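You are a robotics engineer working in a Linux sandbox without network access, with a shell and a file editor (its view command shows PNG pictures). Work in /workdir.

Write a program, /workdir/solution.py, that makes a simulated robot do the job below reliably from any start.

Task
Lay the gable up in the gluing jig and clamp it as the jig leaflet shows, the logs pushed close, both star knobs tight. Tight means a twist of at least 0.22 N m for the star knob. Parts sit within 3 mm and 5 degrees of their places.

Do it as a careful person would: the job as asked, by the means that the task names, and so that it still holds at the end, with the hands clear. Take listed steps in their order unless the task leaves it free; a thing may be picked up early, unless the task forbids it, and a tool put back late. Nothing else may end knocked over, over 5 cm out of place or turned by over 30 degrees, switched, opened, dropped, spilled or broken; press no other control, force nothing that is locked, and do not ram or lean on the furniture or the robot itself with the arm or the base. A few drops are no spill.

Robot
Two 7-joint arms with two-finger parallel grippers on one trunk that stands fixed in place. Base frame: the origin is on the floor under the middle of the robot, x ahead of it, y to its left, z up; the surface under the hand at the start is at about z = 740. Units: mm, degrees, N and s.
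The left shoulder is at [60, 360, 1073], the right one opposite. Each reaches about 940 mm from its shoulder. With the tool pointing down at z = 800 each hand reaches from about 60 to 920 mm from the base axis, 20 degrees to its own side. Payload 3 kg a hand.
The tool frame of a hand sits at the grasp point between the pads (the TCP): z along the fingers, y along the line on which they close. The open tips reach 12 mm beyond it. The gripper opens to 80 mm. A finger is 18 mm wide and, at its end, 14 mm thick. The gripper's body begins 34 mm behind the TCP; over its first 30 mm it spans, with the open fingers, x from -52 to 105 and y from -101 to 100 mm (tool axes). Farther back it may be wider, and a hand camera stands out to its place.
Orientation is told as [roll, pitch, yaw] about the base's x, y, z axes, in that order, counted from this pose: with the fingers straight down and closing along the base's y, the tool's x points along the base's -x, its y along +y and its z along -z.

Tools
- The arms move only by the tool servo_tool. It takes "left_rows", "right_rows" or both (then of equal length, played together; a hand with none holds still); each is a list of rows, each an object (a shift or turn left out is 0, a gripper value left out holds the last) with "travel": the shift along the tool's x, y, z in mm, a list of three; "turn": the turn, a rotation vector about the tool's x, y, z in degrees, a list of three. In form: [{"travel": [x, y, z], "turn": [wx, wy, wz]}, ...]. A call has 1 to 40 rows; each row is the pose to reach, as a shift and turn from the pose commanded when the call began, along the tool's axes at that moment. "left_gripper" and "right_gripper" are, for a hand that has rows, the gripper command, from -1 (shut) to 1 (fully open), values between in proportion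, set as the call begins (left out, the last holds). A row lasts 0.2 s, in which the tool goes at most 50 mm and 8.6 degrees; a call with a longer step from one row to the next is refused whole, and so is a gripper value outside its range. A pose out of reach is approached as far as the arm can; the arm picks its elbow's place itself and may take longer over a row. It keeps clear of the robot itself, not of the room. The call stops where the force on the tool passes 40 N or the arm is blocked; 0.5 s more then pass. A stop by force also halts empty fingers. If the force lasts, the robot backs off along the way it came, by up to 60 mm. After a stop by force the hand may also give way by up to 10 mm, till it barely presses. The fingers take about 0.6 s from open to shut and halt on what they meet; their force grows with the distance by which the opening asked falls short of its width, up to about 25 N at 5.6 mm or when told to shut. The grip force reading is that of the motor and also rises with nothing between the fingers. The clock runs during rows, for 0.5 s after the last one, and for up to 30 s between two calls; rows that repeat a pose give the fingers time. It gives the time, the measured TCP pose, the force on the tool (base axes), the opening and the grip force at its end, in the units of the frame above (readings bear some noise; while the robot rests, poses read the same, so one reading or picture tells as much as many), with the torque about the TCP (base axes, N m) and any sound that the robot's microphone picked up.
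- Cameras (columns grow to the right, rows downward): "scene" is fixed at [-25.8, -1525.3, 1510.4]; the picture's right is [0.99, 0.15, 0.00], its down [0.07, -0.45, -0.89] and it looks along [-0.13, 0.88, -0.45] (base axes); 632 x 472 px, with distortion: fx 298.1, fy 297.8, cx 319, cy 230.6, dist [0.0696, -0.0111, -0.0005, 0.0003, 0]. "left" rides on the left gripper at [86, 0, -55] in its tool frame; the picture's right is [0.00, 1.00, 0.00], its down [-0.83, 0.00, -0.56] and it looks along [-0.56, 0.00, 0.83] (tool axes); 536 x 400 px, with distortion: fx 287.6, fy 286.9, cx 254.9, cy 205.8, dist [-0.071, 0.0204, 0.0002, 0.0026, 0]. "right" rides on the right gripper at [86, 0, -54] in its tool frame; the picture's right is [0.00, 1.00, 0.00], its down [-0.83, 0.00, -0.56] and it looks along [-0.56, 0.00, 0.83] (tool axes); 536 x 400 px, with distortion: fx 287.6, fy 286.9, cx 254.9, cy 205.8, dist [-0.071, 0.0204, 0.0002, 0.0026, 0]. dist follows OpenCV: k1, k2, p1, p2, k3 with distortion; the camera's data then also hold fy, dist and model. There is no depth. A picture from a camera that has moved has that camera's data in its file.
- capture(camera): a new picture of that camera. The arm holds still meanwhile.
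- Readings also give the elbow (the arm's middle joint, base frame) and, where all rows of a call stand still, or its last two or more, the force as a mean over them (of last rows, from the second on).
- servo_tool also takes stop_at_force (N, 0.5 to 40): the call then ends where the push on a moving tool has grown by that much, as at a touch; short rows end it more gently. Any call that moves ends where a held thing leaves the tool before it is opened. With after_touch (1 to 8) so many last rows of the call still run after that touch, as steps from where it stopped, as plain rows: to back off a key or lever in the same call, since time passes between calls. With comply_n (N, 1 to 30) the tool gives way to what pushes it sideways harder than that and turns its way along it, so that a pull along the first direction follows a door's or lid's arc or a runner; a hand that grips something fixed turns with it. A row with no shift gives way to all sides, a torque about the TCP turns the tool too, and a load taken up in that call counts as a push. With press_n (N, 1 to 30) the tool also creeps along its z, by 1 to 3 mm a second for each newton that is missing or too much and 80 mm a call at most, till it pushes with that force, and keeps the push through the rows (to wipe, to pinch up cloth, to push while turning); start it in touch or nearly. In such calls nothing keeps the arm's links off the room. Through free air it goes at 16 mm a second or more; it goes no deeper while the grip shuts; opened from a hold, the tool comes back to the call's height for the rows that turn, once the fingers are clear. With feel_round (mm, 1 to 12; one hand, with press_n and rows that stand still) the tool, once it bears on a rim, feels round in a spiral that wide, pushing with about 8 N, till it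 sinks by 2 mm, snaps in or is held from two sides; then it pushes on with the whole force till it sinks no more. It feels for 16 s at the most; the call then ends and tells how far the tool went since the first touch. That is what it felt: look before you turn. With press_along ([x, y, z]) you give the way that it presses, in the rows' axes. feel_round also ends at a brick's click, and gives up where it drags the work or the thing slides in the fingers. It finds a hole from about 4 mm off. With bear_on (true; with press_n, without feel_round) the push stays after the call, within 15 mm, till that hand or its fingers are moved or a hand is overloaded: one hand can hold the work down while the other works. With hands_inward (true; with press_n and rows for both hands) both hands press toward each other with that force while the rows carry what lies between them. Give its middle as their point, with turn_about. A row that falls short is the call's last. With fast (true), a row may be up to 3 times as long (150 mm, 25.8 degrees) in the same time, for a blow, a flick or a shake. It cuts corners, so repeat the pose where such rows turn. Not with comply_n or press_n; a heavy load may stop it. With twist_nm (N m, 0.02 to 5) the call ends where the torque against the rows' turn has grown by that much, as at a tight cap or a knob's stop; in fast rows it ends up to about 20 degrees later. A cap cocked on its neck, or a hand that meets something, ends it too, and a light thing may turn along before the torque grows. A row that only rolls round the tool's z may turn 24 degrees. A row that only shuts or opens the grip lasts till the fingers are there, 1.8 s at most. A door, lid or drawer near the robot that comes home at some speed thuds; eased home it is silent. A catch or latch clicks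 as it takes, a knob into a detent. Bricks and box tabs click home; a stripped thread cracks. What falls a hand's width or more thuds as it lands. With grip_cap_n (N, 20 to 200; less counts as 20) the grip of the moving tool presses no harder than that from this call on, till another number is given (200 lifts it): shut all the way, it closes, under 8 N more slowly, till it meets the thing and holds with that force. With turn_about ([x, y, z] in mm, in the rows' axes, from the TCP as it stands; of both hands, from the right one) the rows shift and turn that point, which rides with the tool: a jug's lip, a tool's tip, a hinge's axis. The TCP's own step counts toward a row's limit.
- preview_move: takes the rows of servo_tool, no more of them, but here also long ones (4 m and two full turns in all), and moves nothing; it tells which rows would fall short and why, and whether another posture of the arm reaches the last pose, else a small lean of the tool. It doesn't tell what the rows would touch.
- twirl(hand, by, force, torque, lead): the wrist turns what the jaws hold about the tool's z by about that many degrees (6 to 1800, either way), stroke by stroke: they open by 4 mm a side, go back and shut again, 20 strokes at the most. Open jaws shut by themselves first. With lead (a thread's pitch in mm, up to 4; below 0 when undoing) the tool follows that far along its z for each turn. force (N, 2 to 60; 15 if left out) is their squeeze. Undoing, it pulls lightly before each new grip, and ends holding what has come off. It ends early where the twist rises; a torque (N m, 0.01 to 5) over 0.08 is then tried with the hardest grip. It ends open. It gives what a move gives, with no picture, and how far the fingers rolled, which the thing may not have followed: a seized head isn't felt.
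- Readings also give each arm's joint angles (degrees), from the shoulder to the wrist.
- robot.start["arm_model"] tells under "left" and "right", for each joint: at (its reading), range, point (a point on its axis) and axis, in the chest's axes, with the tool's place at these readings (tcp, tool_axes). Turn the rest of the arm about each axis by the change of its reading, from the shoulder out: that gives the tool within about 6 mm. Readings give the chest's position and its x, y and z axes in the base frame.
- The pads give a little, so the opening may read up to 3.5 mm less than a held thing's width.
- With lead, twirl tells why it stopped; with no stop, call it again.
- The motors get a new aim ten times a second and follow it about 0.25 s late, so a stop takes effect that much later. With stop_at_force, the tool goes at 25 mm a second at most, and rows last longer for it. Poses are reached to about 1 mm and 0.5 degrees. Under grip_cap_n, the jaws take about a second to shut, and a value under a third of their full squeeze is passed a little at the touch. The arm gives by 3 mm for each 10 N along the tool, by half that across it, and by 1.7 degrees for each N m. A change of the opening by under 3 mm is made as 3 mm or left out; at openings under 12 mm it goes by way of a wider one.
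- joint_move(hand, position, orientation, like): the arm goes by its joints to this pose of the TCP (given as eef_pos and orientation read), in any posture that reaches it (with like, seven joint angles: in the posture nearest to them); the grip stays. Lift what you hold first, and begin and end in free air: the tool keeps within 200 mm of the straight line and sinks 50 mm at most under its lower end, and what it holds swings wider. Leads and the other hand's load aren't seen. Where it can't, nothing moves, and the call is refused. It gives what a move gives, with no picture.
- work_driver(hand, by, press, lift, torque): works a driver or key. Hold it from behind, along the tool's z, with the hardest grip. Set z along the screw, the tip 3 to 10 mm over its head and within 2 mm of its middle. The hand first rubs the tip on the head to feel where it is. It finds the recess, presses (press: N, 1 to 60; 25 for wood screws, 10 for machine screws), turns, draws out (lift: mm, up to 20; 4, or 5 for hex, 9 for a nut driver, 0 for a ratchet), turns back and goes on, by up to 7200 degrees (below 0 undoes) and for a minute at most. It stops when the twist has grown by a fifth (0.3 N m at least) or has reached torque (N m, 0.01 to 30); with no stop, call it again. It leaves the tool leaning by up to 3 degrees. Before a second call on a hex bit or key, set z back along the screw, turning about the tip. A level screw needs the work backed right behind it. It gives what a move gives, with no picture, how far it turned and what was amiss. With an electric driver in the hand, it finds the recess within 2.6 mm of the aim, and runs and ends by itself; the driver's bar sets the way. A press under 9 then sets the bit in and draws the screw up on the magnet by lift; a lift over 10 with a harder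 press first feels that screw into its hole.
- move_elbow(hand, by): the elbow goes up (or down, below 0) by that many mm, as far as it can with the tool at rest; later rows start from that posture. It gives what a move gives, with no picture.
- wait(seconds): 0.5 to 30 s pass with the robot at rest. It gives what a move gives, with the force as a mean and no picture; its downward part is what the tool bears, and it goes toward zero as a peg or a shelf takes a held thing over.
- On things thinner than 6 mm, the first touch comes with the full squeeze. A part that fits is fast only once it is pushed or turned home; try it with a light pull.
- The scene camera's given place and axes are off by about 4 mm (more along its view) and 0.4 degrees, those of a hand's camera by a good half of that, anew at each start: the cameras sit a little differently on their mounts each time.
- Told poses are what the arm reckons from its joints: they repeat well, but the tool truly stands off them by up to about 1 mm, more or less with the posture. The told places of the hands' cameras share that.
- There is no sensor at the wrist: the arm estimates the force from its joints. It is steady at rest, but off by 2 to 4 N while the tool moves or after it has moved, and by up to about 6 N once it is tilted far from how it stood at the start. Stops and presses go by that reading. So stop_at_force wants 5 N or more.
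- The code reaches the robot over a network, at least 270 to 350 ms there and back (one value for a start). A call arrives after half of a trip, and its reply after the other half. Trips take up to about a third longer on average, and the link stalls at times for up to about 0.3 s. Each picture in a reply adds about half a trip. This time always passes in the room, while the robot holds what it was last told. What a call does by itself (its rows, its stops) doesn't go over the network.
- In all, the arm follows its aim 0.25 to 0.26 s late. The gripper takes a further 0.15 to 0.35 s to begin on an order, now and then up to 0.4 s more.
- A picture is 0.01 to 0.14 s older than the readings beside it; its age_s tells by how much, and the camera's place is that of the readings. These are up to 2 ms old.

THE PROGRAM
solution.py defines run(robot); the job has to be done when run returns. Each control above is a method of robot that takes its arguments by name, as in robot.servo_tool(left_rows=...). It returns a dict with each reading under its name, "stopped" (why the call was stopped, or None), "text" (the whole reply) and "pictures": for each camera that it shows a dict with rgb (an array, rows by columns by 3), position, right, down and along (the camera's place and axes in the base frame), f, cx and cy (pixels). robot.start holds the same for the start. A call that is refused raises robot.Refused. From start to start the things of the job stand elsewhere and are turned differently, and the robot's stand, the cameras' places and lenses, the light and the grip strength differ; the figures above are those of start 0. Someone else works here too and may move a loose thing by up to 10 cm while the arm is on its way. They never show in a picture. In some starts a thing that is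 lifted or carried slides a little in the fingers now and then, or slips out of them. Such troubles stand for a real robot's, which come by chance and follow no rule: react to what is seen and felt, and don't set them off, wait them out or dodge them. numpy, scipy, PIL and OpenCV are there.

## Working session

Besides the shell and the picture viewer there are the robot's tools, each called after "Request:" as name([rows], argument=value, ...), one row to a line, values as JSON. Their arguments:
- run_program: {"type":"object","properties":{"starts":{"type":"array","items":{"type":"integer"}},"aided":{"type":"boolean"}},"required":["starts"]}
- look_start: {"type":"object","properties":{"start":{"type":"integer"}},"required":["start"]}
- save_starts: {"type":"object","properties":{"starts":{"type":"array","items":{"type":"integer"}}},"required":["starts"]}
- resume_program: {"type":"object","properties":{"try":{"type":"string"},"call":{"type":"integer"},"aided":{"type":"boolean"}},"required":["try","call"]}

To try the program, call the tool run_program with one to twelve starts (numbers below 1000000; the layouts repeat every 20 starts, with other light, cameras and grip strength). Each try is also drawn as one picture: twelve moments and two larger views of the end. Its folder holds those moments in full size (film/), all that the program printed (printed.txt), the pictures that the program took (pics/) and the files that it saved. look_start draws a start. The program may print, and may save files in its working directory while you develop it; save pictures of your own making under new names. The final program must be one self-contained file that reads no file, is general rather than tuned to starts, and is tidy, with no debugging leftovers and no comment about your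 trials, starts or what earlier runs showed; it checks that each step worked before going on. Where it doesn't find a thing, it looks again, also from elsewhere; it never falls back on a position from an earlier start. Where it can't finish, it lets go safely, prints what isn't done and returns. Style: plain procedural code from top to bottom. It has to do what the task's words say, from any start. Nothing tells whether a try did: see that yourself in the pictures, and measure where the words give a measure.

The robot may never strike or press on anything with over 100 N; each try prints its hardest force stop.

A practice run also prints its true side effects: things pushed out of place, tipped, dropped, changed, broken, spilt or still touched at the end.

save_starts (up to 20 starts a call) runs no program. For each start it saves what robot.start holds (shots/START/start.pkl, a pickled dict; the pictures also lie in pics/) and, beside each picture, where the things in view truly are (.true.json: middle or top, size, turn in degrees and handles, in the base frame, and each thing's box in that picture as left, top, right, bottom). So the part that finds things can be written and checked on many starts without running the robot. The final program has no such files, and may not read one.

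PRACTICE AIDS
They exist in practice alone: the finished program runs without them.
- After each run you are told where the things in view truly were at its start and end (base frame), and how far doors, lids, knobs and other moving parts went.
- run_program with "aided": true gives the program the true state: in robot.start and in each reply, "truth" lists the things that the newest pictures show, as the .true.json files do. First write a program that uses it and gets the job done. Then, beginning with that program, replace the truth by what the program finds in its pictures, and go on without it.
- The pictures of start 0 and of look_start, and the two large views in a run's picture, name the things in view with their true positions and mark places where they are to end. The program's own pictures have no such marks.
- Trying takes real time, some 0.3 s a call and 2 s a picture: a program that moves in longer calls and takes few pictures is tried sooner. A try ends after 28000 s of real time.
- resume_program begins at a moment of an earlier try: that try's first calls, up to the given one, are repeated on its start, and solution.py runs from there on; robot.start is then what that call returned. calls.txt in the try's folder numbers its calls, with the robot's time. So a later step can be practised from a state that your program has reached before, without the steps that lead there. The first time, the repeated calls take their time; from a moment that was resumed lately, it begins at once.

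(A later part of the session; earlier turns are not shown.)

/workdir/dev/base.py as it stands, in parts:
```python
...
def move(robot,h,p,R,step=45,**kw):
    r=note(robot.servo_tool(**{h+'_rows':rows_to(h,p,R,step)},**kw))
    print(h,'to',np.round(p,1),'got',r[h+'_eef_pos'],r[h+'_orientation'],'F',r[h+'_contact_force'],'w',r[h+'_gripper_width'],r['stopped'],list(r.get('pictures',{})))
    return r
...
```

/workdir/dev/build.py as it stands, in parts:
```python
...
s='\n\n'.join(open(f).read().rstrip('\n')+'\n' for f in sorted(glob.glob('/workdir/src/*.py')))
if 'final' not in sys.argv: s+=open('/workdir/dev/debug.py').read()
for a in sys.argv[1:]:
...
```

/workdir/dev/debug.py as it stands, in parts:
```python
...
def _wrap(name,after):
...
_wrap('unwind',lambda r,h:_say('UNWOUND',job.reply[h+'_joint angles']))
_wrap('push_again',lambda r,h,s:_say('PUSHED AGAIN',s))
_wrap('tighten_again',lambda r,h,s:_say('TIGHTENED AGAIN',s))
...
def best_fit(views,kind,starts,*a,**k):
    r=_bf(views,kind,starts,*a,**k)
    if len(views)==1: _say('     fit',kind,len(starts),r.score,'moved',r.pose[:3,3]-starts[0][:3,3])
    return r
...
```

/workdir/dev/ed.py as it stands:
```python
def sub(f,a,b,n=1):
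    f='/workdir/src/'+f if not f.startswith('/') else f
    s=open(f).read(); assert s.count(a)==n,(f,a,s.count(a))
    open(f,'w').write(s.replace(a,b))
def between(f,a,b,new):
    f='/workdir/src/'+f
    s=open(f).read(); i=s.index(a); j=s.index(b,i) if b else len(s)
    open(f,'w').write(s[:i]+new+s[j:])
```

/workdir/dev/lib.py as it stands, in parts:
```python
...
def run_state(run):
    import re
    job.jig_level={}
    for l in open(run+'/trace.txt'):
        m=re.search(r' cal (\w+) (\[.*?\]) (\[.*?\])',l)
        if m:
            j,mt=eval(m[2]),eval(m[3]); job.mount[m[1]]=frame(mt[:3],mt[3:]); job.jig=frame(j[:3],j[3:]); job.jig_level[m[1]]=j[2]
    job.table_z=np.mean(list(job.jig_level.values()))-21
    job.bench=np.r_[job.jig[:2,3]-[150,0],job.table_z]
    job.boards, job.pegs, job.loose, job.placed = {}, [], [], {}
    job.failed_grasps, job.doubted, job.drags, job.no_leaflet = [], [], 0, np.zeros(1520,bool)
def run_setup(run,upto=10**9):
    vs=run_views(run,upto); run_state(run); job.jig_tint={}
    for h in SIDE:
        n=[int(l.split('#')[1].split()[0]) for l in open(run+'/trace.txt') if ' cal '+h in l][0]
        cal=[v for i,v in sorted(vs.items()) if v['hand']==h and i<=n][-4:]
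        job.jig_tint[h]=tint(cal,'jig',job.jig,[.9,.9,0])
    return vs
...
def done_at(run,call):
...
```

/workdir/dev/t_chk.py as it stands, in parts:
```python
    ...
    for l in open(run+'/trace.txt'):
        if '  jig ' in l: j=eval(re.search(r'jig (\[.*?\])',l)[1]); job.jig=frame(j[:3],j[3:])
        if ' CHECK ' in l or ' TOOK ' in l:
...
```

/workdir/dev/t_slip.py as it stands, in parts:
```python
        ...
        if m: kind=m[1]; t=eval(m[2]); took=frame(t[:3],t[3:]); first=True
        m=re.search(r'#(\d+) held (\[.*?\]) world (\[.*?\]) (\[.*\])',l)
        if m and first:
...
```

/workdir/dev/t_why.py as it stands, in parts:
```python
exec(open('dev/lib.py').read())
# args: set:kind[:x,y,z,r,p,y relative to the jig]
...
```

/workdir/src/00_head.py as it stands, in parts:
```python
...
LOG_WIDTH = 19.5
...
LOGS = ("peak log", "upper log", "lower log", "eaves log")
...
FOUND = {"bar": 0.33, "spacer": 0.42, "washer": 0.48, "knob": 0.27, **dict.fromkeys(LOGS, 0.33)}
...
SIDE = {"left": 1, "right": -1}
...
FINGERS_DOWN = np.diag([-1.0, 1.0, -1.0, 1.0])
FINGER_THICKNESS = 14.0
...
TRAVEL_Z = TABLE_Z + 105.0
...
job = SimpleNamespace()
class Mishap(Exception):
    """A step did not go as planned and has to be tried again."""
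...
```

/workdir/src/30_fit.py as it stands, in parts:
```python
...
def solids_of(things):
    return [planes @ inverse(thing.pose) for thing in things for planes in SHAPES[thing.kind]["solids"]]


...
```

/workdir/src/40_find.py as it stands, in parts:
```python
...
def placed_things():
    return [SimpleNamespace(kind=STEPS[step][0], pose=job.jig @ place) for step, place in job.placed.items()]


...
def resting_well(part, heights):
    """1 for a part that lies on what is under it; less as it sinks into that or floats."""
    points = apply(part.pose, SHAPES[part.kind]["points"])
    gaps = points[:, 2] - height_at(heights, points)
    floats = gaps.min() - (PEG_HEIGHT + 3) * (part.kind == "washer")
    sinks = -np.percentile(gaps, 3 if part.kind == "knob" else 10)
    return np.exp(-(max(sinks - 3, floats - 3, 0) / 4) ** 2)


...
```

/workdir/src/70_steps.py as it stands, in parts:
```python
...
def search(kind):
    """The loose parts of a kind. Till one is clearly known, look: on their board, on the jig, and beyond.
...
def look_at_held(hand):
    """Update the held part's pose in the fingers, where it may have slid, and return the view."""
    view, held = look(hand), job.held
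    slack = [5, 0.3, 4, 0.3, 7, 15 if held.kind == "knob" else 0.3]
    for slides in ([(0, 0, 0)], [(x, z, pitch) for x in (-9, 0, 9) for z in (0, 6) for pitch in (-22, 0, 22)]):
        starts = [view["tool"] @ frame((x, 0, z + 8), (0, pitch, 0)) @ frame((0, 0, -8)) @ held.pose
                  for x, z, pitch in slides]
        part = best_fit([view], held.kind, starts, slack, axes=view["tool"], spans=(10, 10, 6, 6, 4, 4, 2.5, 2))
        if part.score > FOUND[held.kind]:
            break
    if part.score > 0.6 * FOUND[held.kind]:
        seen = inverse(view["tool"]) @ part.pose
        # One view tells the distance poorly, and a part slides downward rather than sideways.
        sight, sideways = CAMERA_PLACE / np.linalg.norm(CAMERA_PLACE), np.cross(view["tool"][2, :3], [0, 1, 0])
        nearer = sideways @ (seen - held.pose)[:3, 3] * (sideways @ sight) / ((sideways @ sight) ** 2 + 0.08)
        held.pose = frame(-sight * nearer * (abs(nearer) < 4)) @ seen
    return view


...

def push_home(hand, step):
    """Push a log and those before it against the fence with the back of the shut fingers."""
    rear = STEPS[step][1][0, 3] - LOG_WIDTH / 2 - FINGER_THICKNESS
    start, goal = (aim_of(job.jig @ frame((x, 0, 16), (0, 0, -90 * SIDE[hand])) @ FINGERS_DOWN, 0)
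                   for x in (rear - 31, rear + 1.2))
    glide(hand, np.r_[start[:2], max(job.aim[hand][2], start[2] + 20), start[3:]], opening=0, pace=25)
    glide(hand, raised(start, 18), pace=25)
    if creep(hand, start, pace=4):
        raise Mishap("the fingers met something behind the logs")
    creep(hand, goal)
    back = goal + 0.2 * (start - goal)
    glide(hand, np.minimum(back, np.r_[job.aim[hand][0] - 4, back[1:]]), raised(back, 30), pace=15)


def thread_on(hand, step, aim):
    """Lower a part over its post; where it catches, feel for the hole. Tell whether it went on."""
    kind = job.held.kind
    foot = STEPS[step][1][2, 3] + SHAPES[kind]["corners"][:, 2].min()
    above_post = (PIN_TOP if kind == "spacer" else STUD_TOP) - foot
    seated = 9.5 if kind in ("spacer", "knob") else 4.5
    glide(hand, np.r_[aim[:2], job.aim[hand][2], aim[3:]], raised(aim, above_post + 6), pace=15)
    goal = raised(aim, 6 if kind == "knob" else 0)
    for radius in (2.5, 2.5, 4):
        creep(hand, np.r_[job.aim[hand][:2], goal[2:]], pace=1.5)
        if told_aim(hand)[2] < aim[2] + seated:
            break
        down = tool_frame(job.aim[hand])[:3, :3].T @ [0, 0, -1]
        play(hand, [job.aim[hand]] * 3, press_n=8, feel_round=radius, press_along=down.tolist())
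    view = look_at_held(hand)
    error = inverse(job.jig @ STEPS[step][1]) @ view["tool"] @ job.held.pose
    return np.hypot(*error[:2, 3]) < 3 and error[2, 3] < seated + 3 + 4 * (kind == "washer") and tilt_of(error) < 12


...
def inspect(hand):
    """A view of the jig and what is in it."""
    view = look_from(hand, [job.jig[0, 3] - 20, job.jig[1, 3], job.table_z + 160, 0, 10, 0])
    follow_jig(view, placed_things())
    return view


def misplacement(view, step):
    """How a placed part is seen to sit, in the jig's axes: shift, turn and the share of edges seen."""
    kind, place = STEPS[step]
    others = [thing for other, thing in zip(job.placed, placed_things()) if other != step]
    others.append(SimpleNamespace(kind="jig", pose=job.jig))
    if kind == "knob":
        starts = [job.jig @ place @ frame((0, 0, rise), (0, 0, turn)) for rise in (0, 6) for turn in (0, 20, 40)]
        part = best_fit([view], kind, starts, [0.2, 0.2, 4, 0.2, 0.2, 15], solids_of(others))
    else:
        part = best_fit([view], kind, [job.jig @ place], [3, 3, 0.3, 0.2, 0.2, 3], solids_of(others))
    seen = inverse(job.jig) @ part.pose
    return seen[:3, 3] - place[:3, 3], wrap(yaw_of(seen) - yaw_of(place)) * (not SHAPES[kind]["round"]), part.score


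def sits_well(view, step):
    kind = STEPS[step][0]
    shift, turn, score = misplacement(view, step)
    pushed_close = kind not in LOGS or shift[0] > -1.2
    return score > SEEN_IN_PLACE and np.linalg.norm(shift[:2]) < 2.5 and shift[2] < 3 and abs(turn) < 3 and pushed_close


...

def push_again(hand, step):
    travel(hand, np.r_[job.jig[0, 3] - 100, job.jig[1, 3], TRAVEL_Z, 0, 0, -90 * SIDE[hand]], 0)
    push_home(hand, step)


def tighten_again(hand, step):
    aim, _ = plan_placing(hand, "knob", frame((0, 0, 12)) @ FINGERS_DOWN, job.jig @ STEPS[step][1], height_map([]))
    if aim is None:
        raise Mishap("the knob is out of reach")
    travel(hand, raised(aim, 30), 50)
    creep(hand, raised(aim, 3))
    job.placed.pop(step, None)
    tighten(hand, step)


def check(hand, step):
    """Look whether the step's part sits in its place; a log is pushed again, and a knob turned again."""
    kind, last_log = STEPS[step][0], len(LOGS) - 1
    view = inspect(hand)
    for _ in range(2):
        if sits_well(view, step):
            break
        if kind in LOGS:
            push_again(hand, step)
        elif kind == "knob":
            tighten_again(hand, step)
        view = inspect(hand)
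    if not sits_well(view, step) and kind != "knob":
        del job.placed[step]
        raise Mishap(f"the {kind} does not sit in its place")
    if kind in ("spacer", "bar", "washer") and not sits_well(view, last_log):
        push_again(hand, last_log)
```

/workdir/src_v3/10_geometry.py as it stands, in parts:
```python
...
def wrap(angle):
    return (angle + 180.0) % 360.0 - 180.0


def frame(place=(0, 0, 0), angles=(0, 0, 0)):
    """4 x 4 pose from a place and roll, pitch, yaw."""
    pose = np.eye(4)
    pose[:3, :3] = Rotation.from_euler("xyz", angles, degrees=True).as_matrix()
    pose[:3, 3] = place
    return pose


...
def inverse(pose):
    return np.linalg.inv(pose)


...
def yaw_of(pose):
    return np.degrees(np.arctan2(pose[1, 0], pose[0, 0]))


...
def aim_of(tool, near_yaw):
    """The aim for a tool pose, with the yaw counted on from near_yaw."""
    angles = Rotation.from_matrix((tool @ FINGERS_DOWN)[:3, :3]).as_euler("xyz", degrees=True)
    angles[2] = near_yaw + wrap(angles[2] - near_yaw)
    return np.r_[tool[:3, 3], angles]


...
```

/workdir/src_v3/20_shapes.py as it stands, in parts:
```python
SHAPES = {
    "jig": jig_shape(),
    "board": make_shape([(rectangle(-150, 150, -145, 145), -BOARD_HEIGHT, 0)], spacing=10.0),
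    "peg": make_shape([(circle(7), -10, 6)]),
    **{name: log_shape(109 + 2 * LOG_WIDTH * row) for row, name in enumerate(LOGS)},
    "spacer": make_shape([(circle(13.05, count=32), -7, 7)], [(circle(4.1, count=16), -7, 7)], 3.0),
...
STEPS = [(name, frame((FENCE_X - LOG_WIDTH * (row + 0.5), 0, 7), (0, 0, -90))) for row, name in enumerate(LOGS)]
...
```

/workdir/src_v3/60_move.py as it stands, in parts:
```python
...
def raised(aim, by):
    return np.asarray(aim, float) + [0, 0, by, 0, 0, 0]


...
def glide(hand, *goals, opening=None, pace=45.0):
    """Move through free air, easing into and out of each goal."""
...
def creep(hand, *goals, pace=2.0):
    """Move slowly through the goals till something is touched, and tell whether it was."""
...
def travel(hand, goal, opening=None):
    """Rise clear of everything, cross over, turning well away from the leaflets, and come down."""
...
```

```bash
cd /workdir; export OMP_NUM_THREADS=1 OPENBLAS_NUM_THREADS=1; cat > /tmp/e.py <<'E'
exec(open('/workdir/dev/ed.py').read())
sub('40_find.py','''-np.percentile(gaps, 3 if part.kind == "knob" else 10)''','''-np.percentile(gaps, {"knob": 3, "washer": 20}.get(part.kind, 10))''')
between('70_steps.py','''    for slides in ([(0, 0, 0)]''','''    if part.score > 0.6 * FOUND[held.kind]:''','''    slides = [frame((x, 0, z + 8), (0, pitch, 0)) @ frame((0, 0, -8))
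              for x in (-9, 0, 9) for z in (0, 6) for pitch in (-22, 0, 22)]
    kept, slid = (best_fit([view], held.kind, [view["tool"] @ move @ held.pose for move in moves], slack,
                           axes=view["tool"], spans=(10, 10, 6, 6, 4, 4, 2.5, 2)) for moves in ([np.eye(4)], slides))
    part = slid if slid.score > kept.score + 0.08 else kept
''')
between('70_steps.py','def push_home(','def thread_on(','''def push_home(hand, step, aside=0.0):
    """Push a log and those before it against the fence with the back of the shut fingers.

    A log that has jammed so far aside is stroked toward the middle at the same time."""
    rear = STEPS[step][1][0, 3] - LOG_WIDTH / 2 - FINGER_THICKNESS
    start, near, goal = (aim_of(job.jig @ frame((rear + x, y, 16), (0, 0, -90 * SIDE[hand])) @ FINGERS_DOWN, 0)
                         for x, y in ((-31, 2 * aside), (-2 - abs(aside) / 2, 2 * aside), (1.2, 0)))
    glide(hand, np.r_[start[:2], max(job.aim[hand][2], start[2] + 20), start[3:]], opening=0, pace=25)
    glide(hand, raised(start, 18), pace=25)
    if creep(hand, start, pace=4):
        raise Mishap("the fingers met something behind the logs")
    creep(hand, near, goal)
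    back = np.r_[min(goal[0] - 6, job.aim[hand][0] - 4), job.aim[hand][1], goal[2:]]
    glide(hand, back, raised(back, 30), pace=15)


''')
between('70_steps.py','def misplacement(','def sits_well(','''def misplacement(view, step):
    """How a placed part is seen to sit, in the jig's axes: shift, turn and the share of edges seen.

    A knob may sit high, and a log short of its place or jammed askew against one side of the fence."""
    kind, place = STEPS[step]
    others = [thing for other, thing in zip(job.placed, placed_things()) if other != step]
    others.append(SimpleNamespace(kind="jig", pose=job.jig))
    moves, slack = [(0, 0, 0, 0)], [3, 3, 0.3, 0.2, 0.2, 3]
    if kind == "knob":
        moves, slack = [(0, 0, z, turn) for z in (0, 6) for turn in (0, 20, 40)], [0.2, 0.2, 4, 0.2, 0.2, 15]
    elif kind in LOGS:
        length = np.ptp(SHAPES[kind]["outline"][:, 0])
        moves += [(-5, 0, 0, 0)] + [(-abs(y) / 2, y, 0, 70 * y / length) for y in (-13, -9, -5, 5, 9, 13)]
    starts = [job.jig @ frame(move[:3]) @ place @ frame(angles=(0, 0, move[3])) for move in moves]
    part = best_fit([view], kind, starts, slack, solids_of(others))
    seen = inverse(job.jig) @ part.pose
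    return seen[:3, 3] - place[:3, 3], wrap(yaw_of(seen) - yaw_of(place)) * (not SHAPES[kind]["round"]), part.score


''')
between('70_steps.py','def push_again(','def tighten_again(','''def push_again(hand, step, view):
    aside = np.clip(misplacement(view, step)[0][1], -7, 7)
    travel(hand, np.r_[job.jig[0, 3] - 100, job.jig[1, 3], TRAVEL_Z, 0, 0, -90 * SIDE[hand]], 0)
    push_home(hand, step, aside)


''')
between('70_steps.py','def check(',None,'''def make_good(hand, step, view):
    """Push a log or turn a knob again while it does not sit well, and return the newest view."""
    kind = STEPS[step][0]
    for _ in range(3 if kind in LOGS else 2 if kind == "knob" else 0):
        if sits_well(view, step):
            break
        if kind in LOGS:
            push_again(hand, step, view)
        else:
            tighten_again(hand, step)
        view = inspect(hand)
    return view


def check(hand, step):
    """Look whether the step's part sits in its place, and whether the logs are still close till they are clamped."""
    kind = STEPS[step][0]
    view = make_good(hand, step, inspect(hand))
    if not sits_well(view, step) and kind != "knob":
        del job.placed[step]
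        raise Mishap(f"the {kind} does not sit in its place")
    if kind in ("spacer", "bar", "washer"):
        make_good(hand, len(LOGS) - 1, view)
''')
s=open('/workdir/dev/debug.py').read().replace("_wrap('push_again',lambda r,h,s:","_wrap('push_again',lambda r,h,s,v:"); open('/workdir/dev/debug.py','w').write(s)
E
python /tmp/e.py; cat > dev/t_chk2.py <<'E'
exec(open('dev/lib.py').read())
import re,collections
R=collections.defaultdict(list)
runs=sorted(sum([glob.glob('runs/%s*'%p) for p in sys.argv[2:]],[]))[int(sys.argv[1])::2]
for run in runs:
    try: vs=run_setup(run,400)
    except Exception as e: print(run,e); continue
    seen=set(); held=None
    for l in open(run+'/trace.txt'):
        n=int(l.split('#')[1].split()[0])
        if n>400: break
        if '  jig ' in l: j=eval(re.search(r'jig (\[.*?\])',l)[1]); job.jig=frame(j[:3],j[3:])
        m=re.search(r'CHECK (\w+ log)',l)
        if m and n in vs and (n,m[1]) not in seen:
            seen.add((n,m[1])); s=LOGS.index(m[1]); done=max(done_at(run,n),s+1)
            job.placed={k:STEPS[k][1] for k in range(done)}
            sh,t,sc=misplacement(vs[n],s); R['chk'].append((sc,np.linalg.norm(sh[:2]),sh[0],abs(t)))
            if not sits_well(vs[n],s) or np.linalg.norm(sh[:2])>1.8: print(run[5:],n,m[1],done,np.round(sh,1),round(t,1),round(sc,2),'| old',l.split('log')[1].strip(),[(q['centre'],q['yaw']) for q in vs[n]['truth'] if m[1].split()[0] in q['name'] and 'size' in q],j[:2])
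        m=re.search(r'TOOK (\w+ ?\w*) (\[.*?\]) w',l)
        if m: p=eval(m[2]); held=SimpleNamespace(kind=m[1].strip(),pose=frame(p[:3],p[3:]))
        m=re.search(r'held (\[.*?\]) world (\[.*?\]) (\[.*\])',l)
        if m and n in vs and eval(m[3]):
            job.held=held; look=lambda h:vs[n]; look_at_held('x'); w=(vs[n]['tool']@held.pose)[:3,3]
            t=min(eval(m[3]),key=lambda t:np.linalg.norm(t[0]-w)); e=w-t[0]; e0=np.array(eval(m[2])[:3])-t[0]
            R['held'].append((np.linalg.norm(e[:2]),np.linalg.norm(e0[:2]),abs(e[2]),abs(e0[2])))
            if np.abs(e-e0).max()>1.2: print(run[5:],n,'HELD',held.kind,'new',np.round(e,1),'old',np.round(e0,1))
for k,a in R.items(): print(k,len(a),np.round(np.percentile(a,[0,5,50,95,100],axis=0).T,2).tolist())
E
(python dev/t_chk2.py 0 009 010 015 023 025 > /tmp/c0.txt 2>&1 & python dev/t_chk2.py 1 009 010 015 023 025 > /tmp/c1.txt 2>&1; wait); cat /tmp/c0.txt /tmp/c1.txt | cut -c1-250 | head -60
```

```text
runs/009_start100 [Errno 2] No such file or directory: 'runs/009_start100/calls.pkl'
runs/009_start105 [Errno 2] No such file or directory: 'runs/009_start105/calls.pkl'
runs/009_start111 [Errno 2] No such file or directory: 'runs/009_start111/calls.pkl'
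010_start123 119 eaves log 4 [-1.3  0.3  0. ] 0.1 0.67 | old [-0.4, -0.2, 0.0] -0.1 0.6 [([610.0, -30.0, 768.0], -90.0)] [671.1, -29.7]
010_start123 202 HELD washer new [ 0.1  0.3 -0.2] old [ 2.5  1.6 -1.7]
010_start123 224 eaves log 10 [-1.3  0.9 -0. ] 0.4 0.65 | old [-0.2, 0.1, -0.0] -0.05 0.48 [([610.0, -30.0, 768.0], -90.0)] [670.6, -30.1]
010_start133 139 eaves log 5 [-1.3  0.5 -0. ] 0.2 0.73 | old [-0.2, 0.2, 0.0] 0.14 0.58 [([460.0, -31.0, 768.0], -90.0)] [520.5, -31.8]
010_start133 154 eaves log 6 [-1.4  0.2  0. ] 0.0 0.71 | old [-0.3, -0.0, 0.0] 0.05 0.58 [([460.0, -31.0, 768.0], -90.0)] [520.2, -31.8]
010_start133 171 eaves log 7 [-1.5  0.4 -0. ] 0.2 0.69 | old [-0.2, -0.1, -0.0] 0.14 0.53 [([459.0, -32.0, 768.0], -90.0)] [519.9, -32.5]
015_start145 118 eaves log 4 [-1.4 -1.3  0. ] -0.6 0.7 | old [-0.4, 0.2, 0.0] 0.01 0.62 [([410.0, 70.0, 768.0], -90.0)] [469.8, 70.0]
015_start145 251 eaves log 10 [-1.7 -1.1  0. ] -0.4 0.63 | old [-0.4, -0.3, -0.0] -0.16 0.51 [([410.0, 69.0, 768.0], -90.0)] [470.8, 69.8]
015_start150 181 eaves log 8 [-1.5  0.9  0.1] 0.6 0.73 | old [-0.9, -0.0, -0.0] 0.04 0.71 [([560.0, 20.0, 768.0], -90.0)] [620.4, 20.8]
015_start155 55 HELD upper log new [ 0.3  0.8 -0.9] old [ 0.1  0.8 -2.4]
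015_start155 111 eaves log 4 [-1.5  0.5  0. ] 0.1 0.71 | old [-0.3, 0.7, -0.0] 0.3 0.54 [([410.0, -80.0, 768.0], -90.0)] [470.6, -78.8]
015_start155 186 eaves log 8 [-1.4 -0.5  0. ] -0.1 0.73 | old [-0.8, -0.1, 0.0] -0.09 0.72 [([410.0, -80.0, 768.0], -90.0)] [470.4, -79.9]
015_start155 216 eaves log 10 [-1.4 -0.5  0. ] -0.1 0.67 | old [-0.8, 0.5, -0.0] 0.23 0.62 [([410.0, -80.0, 768.0], -90.0)] [470.6, -79.5]
015_start157 166 eaves log 7 [-1.9  0.5 -0. ] 0.2 0.72 | old [-0.5, -0.7, 0.0] 0.06 0.5 [([608.0, -31.0, 768.0], -90.0)] [668.4, -31.1]
023_start181 333 eaves log 8 [-1.3 -0.3 -0.1] -0.1 0.77 | old [-1.0, 0.1, -0.0] 0.14 0.74 [([559.0, -31.0, 768.0], -91.0)] [620.3, -32.2]
023_start186 305 eaves log 10 [-1.2  1.1 -0.1] 0.5 0.63 | old [-0.8, -0.0, 0.0] 0.13 0.6 [([410.0, 120.0, 768.0], -90.0)] [470.5, 119.2]
023_start188 191 eaves log 5 [-1.3 -0.3  0. ] -0.2 0.7 | old [-0.1, -0.1, -0.0] -0.05 0.5 [([410.0, -30.0, 768.0], -90.0)] [470.8, -29.6]
held 254 [[0.04, 0.17, 0.6, 1.23, 1.61], [0.0, 0.18, 0.63, 1.29, 2.97], [0.0, 0.05, 0.55, 2.17, 5.6], [0.0, 0.0, 0.6, 2.2, 5.6]]
chk 138 [[0.54, 0.63, 0.68, 0.73, 0.78], [0.09, 0.16, 0.63, 1.59, 2.03], [-1.94, -1.38, -0.36, 0.21, 0.5], [0.0, 0.02, 0.16, 0.58, 0.74]]
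runs/009_start104 [Errno 2] No such file or directory: 'runs/009_start104/calls.pkl'
runs/009_start109 [Errno 2] No such file or directory: 'runs/009_start109/calls.pkl'
runs/009_start116 [Errno 2] No such file or directory: 'runs/009_start116/calls.pkl'
010_start125 132 eaves log 5 [-1.5 -1.1 -0. ] -0.2 0.77 | old [-0.3, -0.3, -0.0] 0.14 0.5 [([410.0, 69.0, 768.0], -90.0)] [470.1, 69.9]
010_start128 106 eaves log 4 [-1.3 -0.5 -0. ] -0.0 0.66 | old [-0.2, -0.6, -0.0] -0.08 0.53 [([410.0, -30.0, 768.0], -90.0)] [471.6, -29.8]
010_start128 171 HELD bar new [0.1 0.6 2.2] old [1.1 0.5 0.7]
010_start139 155 HELD spacer new [-0.3 -1.   1.8] old [ 0.3 -3.   2. ]
010_start139 162 HELD spacer new [ 0.1 -0.8  1.6] old [ 0.5 -2.5  1.4]
010_start139 166 eaves log 6 [-2.7 -1.  -0. ] -1.0 0.73 | old [-2.0, -0.7, 0.1] -0.47 0.61 [([455.0, 20.0, 768.0], -92.0)] [516.2, 19.1]
015_start142 128 eaves log 5 [-1.2  0.3  0. ] 0.2 0.68 | old [0.1, 0.0, -0.0] 0.01 0.52 [([460.0, 70.0, 768.0], -90.0)] [520.2, 69.6]
015_start142 190 eaves log 9 [-1.3  0.8 -0. ] 0.4 0.63 | old [-0.2, 0.1, -0.0] 0.03 0.46 [([460.0, 70.0, 768.0], -90.0)] [520.6, 69.9]
015_start142 205 eaves log 10 [-1.4 -0.7 -0. ] -0.3 0.63 | old [-0.3, 0.1, -0.0] 0.18 0.51 [([460.0, 70.0, 768.0], -90.0)] [520.7, 69.9]
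015_start147 134 eaves log 4 [-1.2 -1.1  0.1] -0.8 0.75 | old [-0.3, 0.2, -0.0] -0.07 0.72 [([511.0, 20.0, 768.0], -90.0)] [570.8, 19.8]
015_start147 173 eaves log 6 [-1.3  0.   0. ] 0.1 0.71 | old [-0.5, -0.4, -0.0] -0.13 0.68 [([511.0, 20.0, 768.0], -90.0)] [570.4, 20.9]
015_start147 188 eaves log 7 [-1.2 -0.7  0. ] -0.4 0.69 | old [-0.2, 0.2, -0.1] 0.07 0.56 [([511.0, 20.0, 768.0], -90.0)] [571.0, 20.7]
015_start147 220 eaves log 9 [-1.4 -0.6 -0. ] -0.2 0.67 | old [-0.8, -0.5, -0.1] -0.22 0.64 [([511.0, 20.0, 768.0], -90.0)] [570.7, 21.1]
015_start152 154 eaves log 4 [-1.3  0.3 -0. ] 0.2 0.68 | old [-0.5, -0.2, 0.0] -0.07 0.67 [([560.0, 70.0, 768.0], -90.0)] [621.7, 71.2]
015_start156 59 HELD peak log new [-0.2  0.4 -3.1] old [-0.1  0.4 -0.9]
015_start156 226 eaves log 9 [-1.3 -0.4  0. ] -0.2 0.64 | old [-0.6, 0.5, -0.0] 0.26 0.52 [([560.0, -30.0, 768.0], -90.0)] [621.4, -30.6]
015_start156 241 eaves log 10 [-1.2 -0.5 -0. ] -0.2 0.62 | old [-0.5, 0.0, -0.0] -0.03 0.5 [([561.0, -30.0, 768.0], -90.0)] [621.5, -30.5]
023_start182 196 eaves log 6 [-1.2 -0.2 -0. ] -0.0 0.72 | old [-0.7, 0.2, 0.0] 0.16 0.66 [([460.0, 70.0, 768.0], -90.0)] [520.3, 70.1]
023_start185 201 eaves log 5 [-1.2  0.8 -0. ] 0.4 0.68 | old [-0.4, 0.2, 0.0] 0.2 0.58 [([409.0, 70.0, 768.0], -90.0)] [468.8, 70.1]
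023_start189 196 eaves log 4 [-1.5 -0.   0. ] -0.0 0.65 | old [-0.1, -0.3, -0.0] -0.08 0.49 [([560.0, 69.0, 768.0], -90.0)] [620.6, 71.0]
023_start189 293 eaves log 7 [-1.3 -0.5 -0. ] -0.2 0.58 | old [-0.6, -0.4, 0.0] 0.16 0.47 [([560.0, 69.0, 768.0], -90.0)] [620.8, 71.0]
023_start193 363 eaves log 6 [-1.4 -0.2 -0. ] -0.1 0.77 | old [-1.3, -0.4, -0.0] -0.24 0.76 [([456.0, -31.0, 768.0], -92.0)] [517.4, -31.0]
025_start208 86 HELD lower log new [-0.5  0.6 -1. ] old [-0.5 -8.6 -1.1]
025_start208 97 lower log 3 [-4.7  7.5  0. ] 3.2 0.79 | old [-1.2, 1.5, -0.0] 0.86 0.41 [([426.0, -22.0, 768.0], -87.0)] [470.4, -29.6]
025_start208 117 eaves log 4 [-0.6  1.9 -0. ] 1.0 0.67 | old [-0.2, 0.5, 0.0] 0.81 0.62 [([410.0, -29.0, 768.0], -89.0)] [469.3, -29.8]
025_start208 141 eaves log 5 [-0.9  1.9 -0. ] 1.2 0.72 | old [-0.1, 0.4, 0.0] 0.78 0.56 [([410.0, -29.0, 768.0], -89.0)] [469.4, -29.5]
held 233 [[0.06, 0.17, 0.6, 1.37, 2.09], [0.0, 0.2, 0.63, 1.41, 8.61], [0.01, 0.07, 0.69, 1.84, 4.02], [0.0, 0.1, 0.7, 1.9, 3.4]]
chk 129 [[0.58, 0.63, 0.68, 0.73, 0.79], [0.06, 0.18, 0.64, 1.56, 8.89], [-4.7, -1.35, -0.23, 0.23, 0.39], [0.0, 0.01, 0.16, 0.55, 3.18]]
```

```bash
cd /workdir && wc -l src/* && ls runs 2>/dev/null | tail -5; ls
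```

```text
   60 src/00_head.py
  130 src/10_geometry.py
   19 src/20_shapes.py
  182 src/30_fit.py
  304 src/40_find.py
  223 src/50_plan.py
  121 src/60_move.py
  414 src/70_steps.py
   90 src/80_run.py
 1543 total
024_start208
024_start209
025_start201
025_start208
025_start209
dev
pics
runs
shots
solution.py
src
src_v1
src_v2
src_v3
start0
truth_all.txt
```

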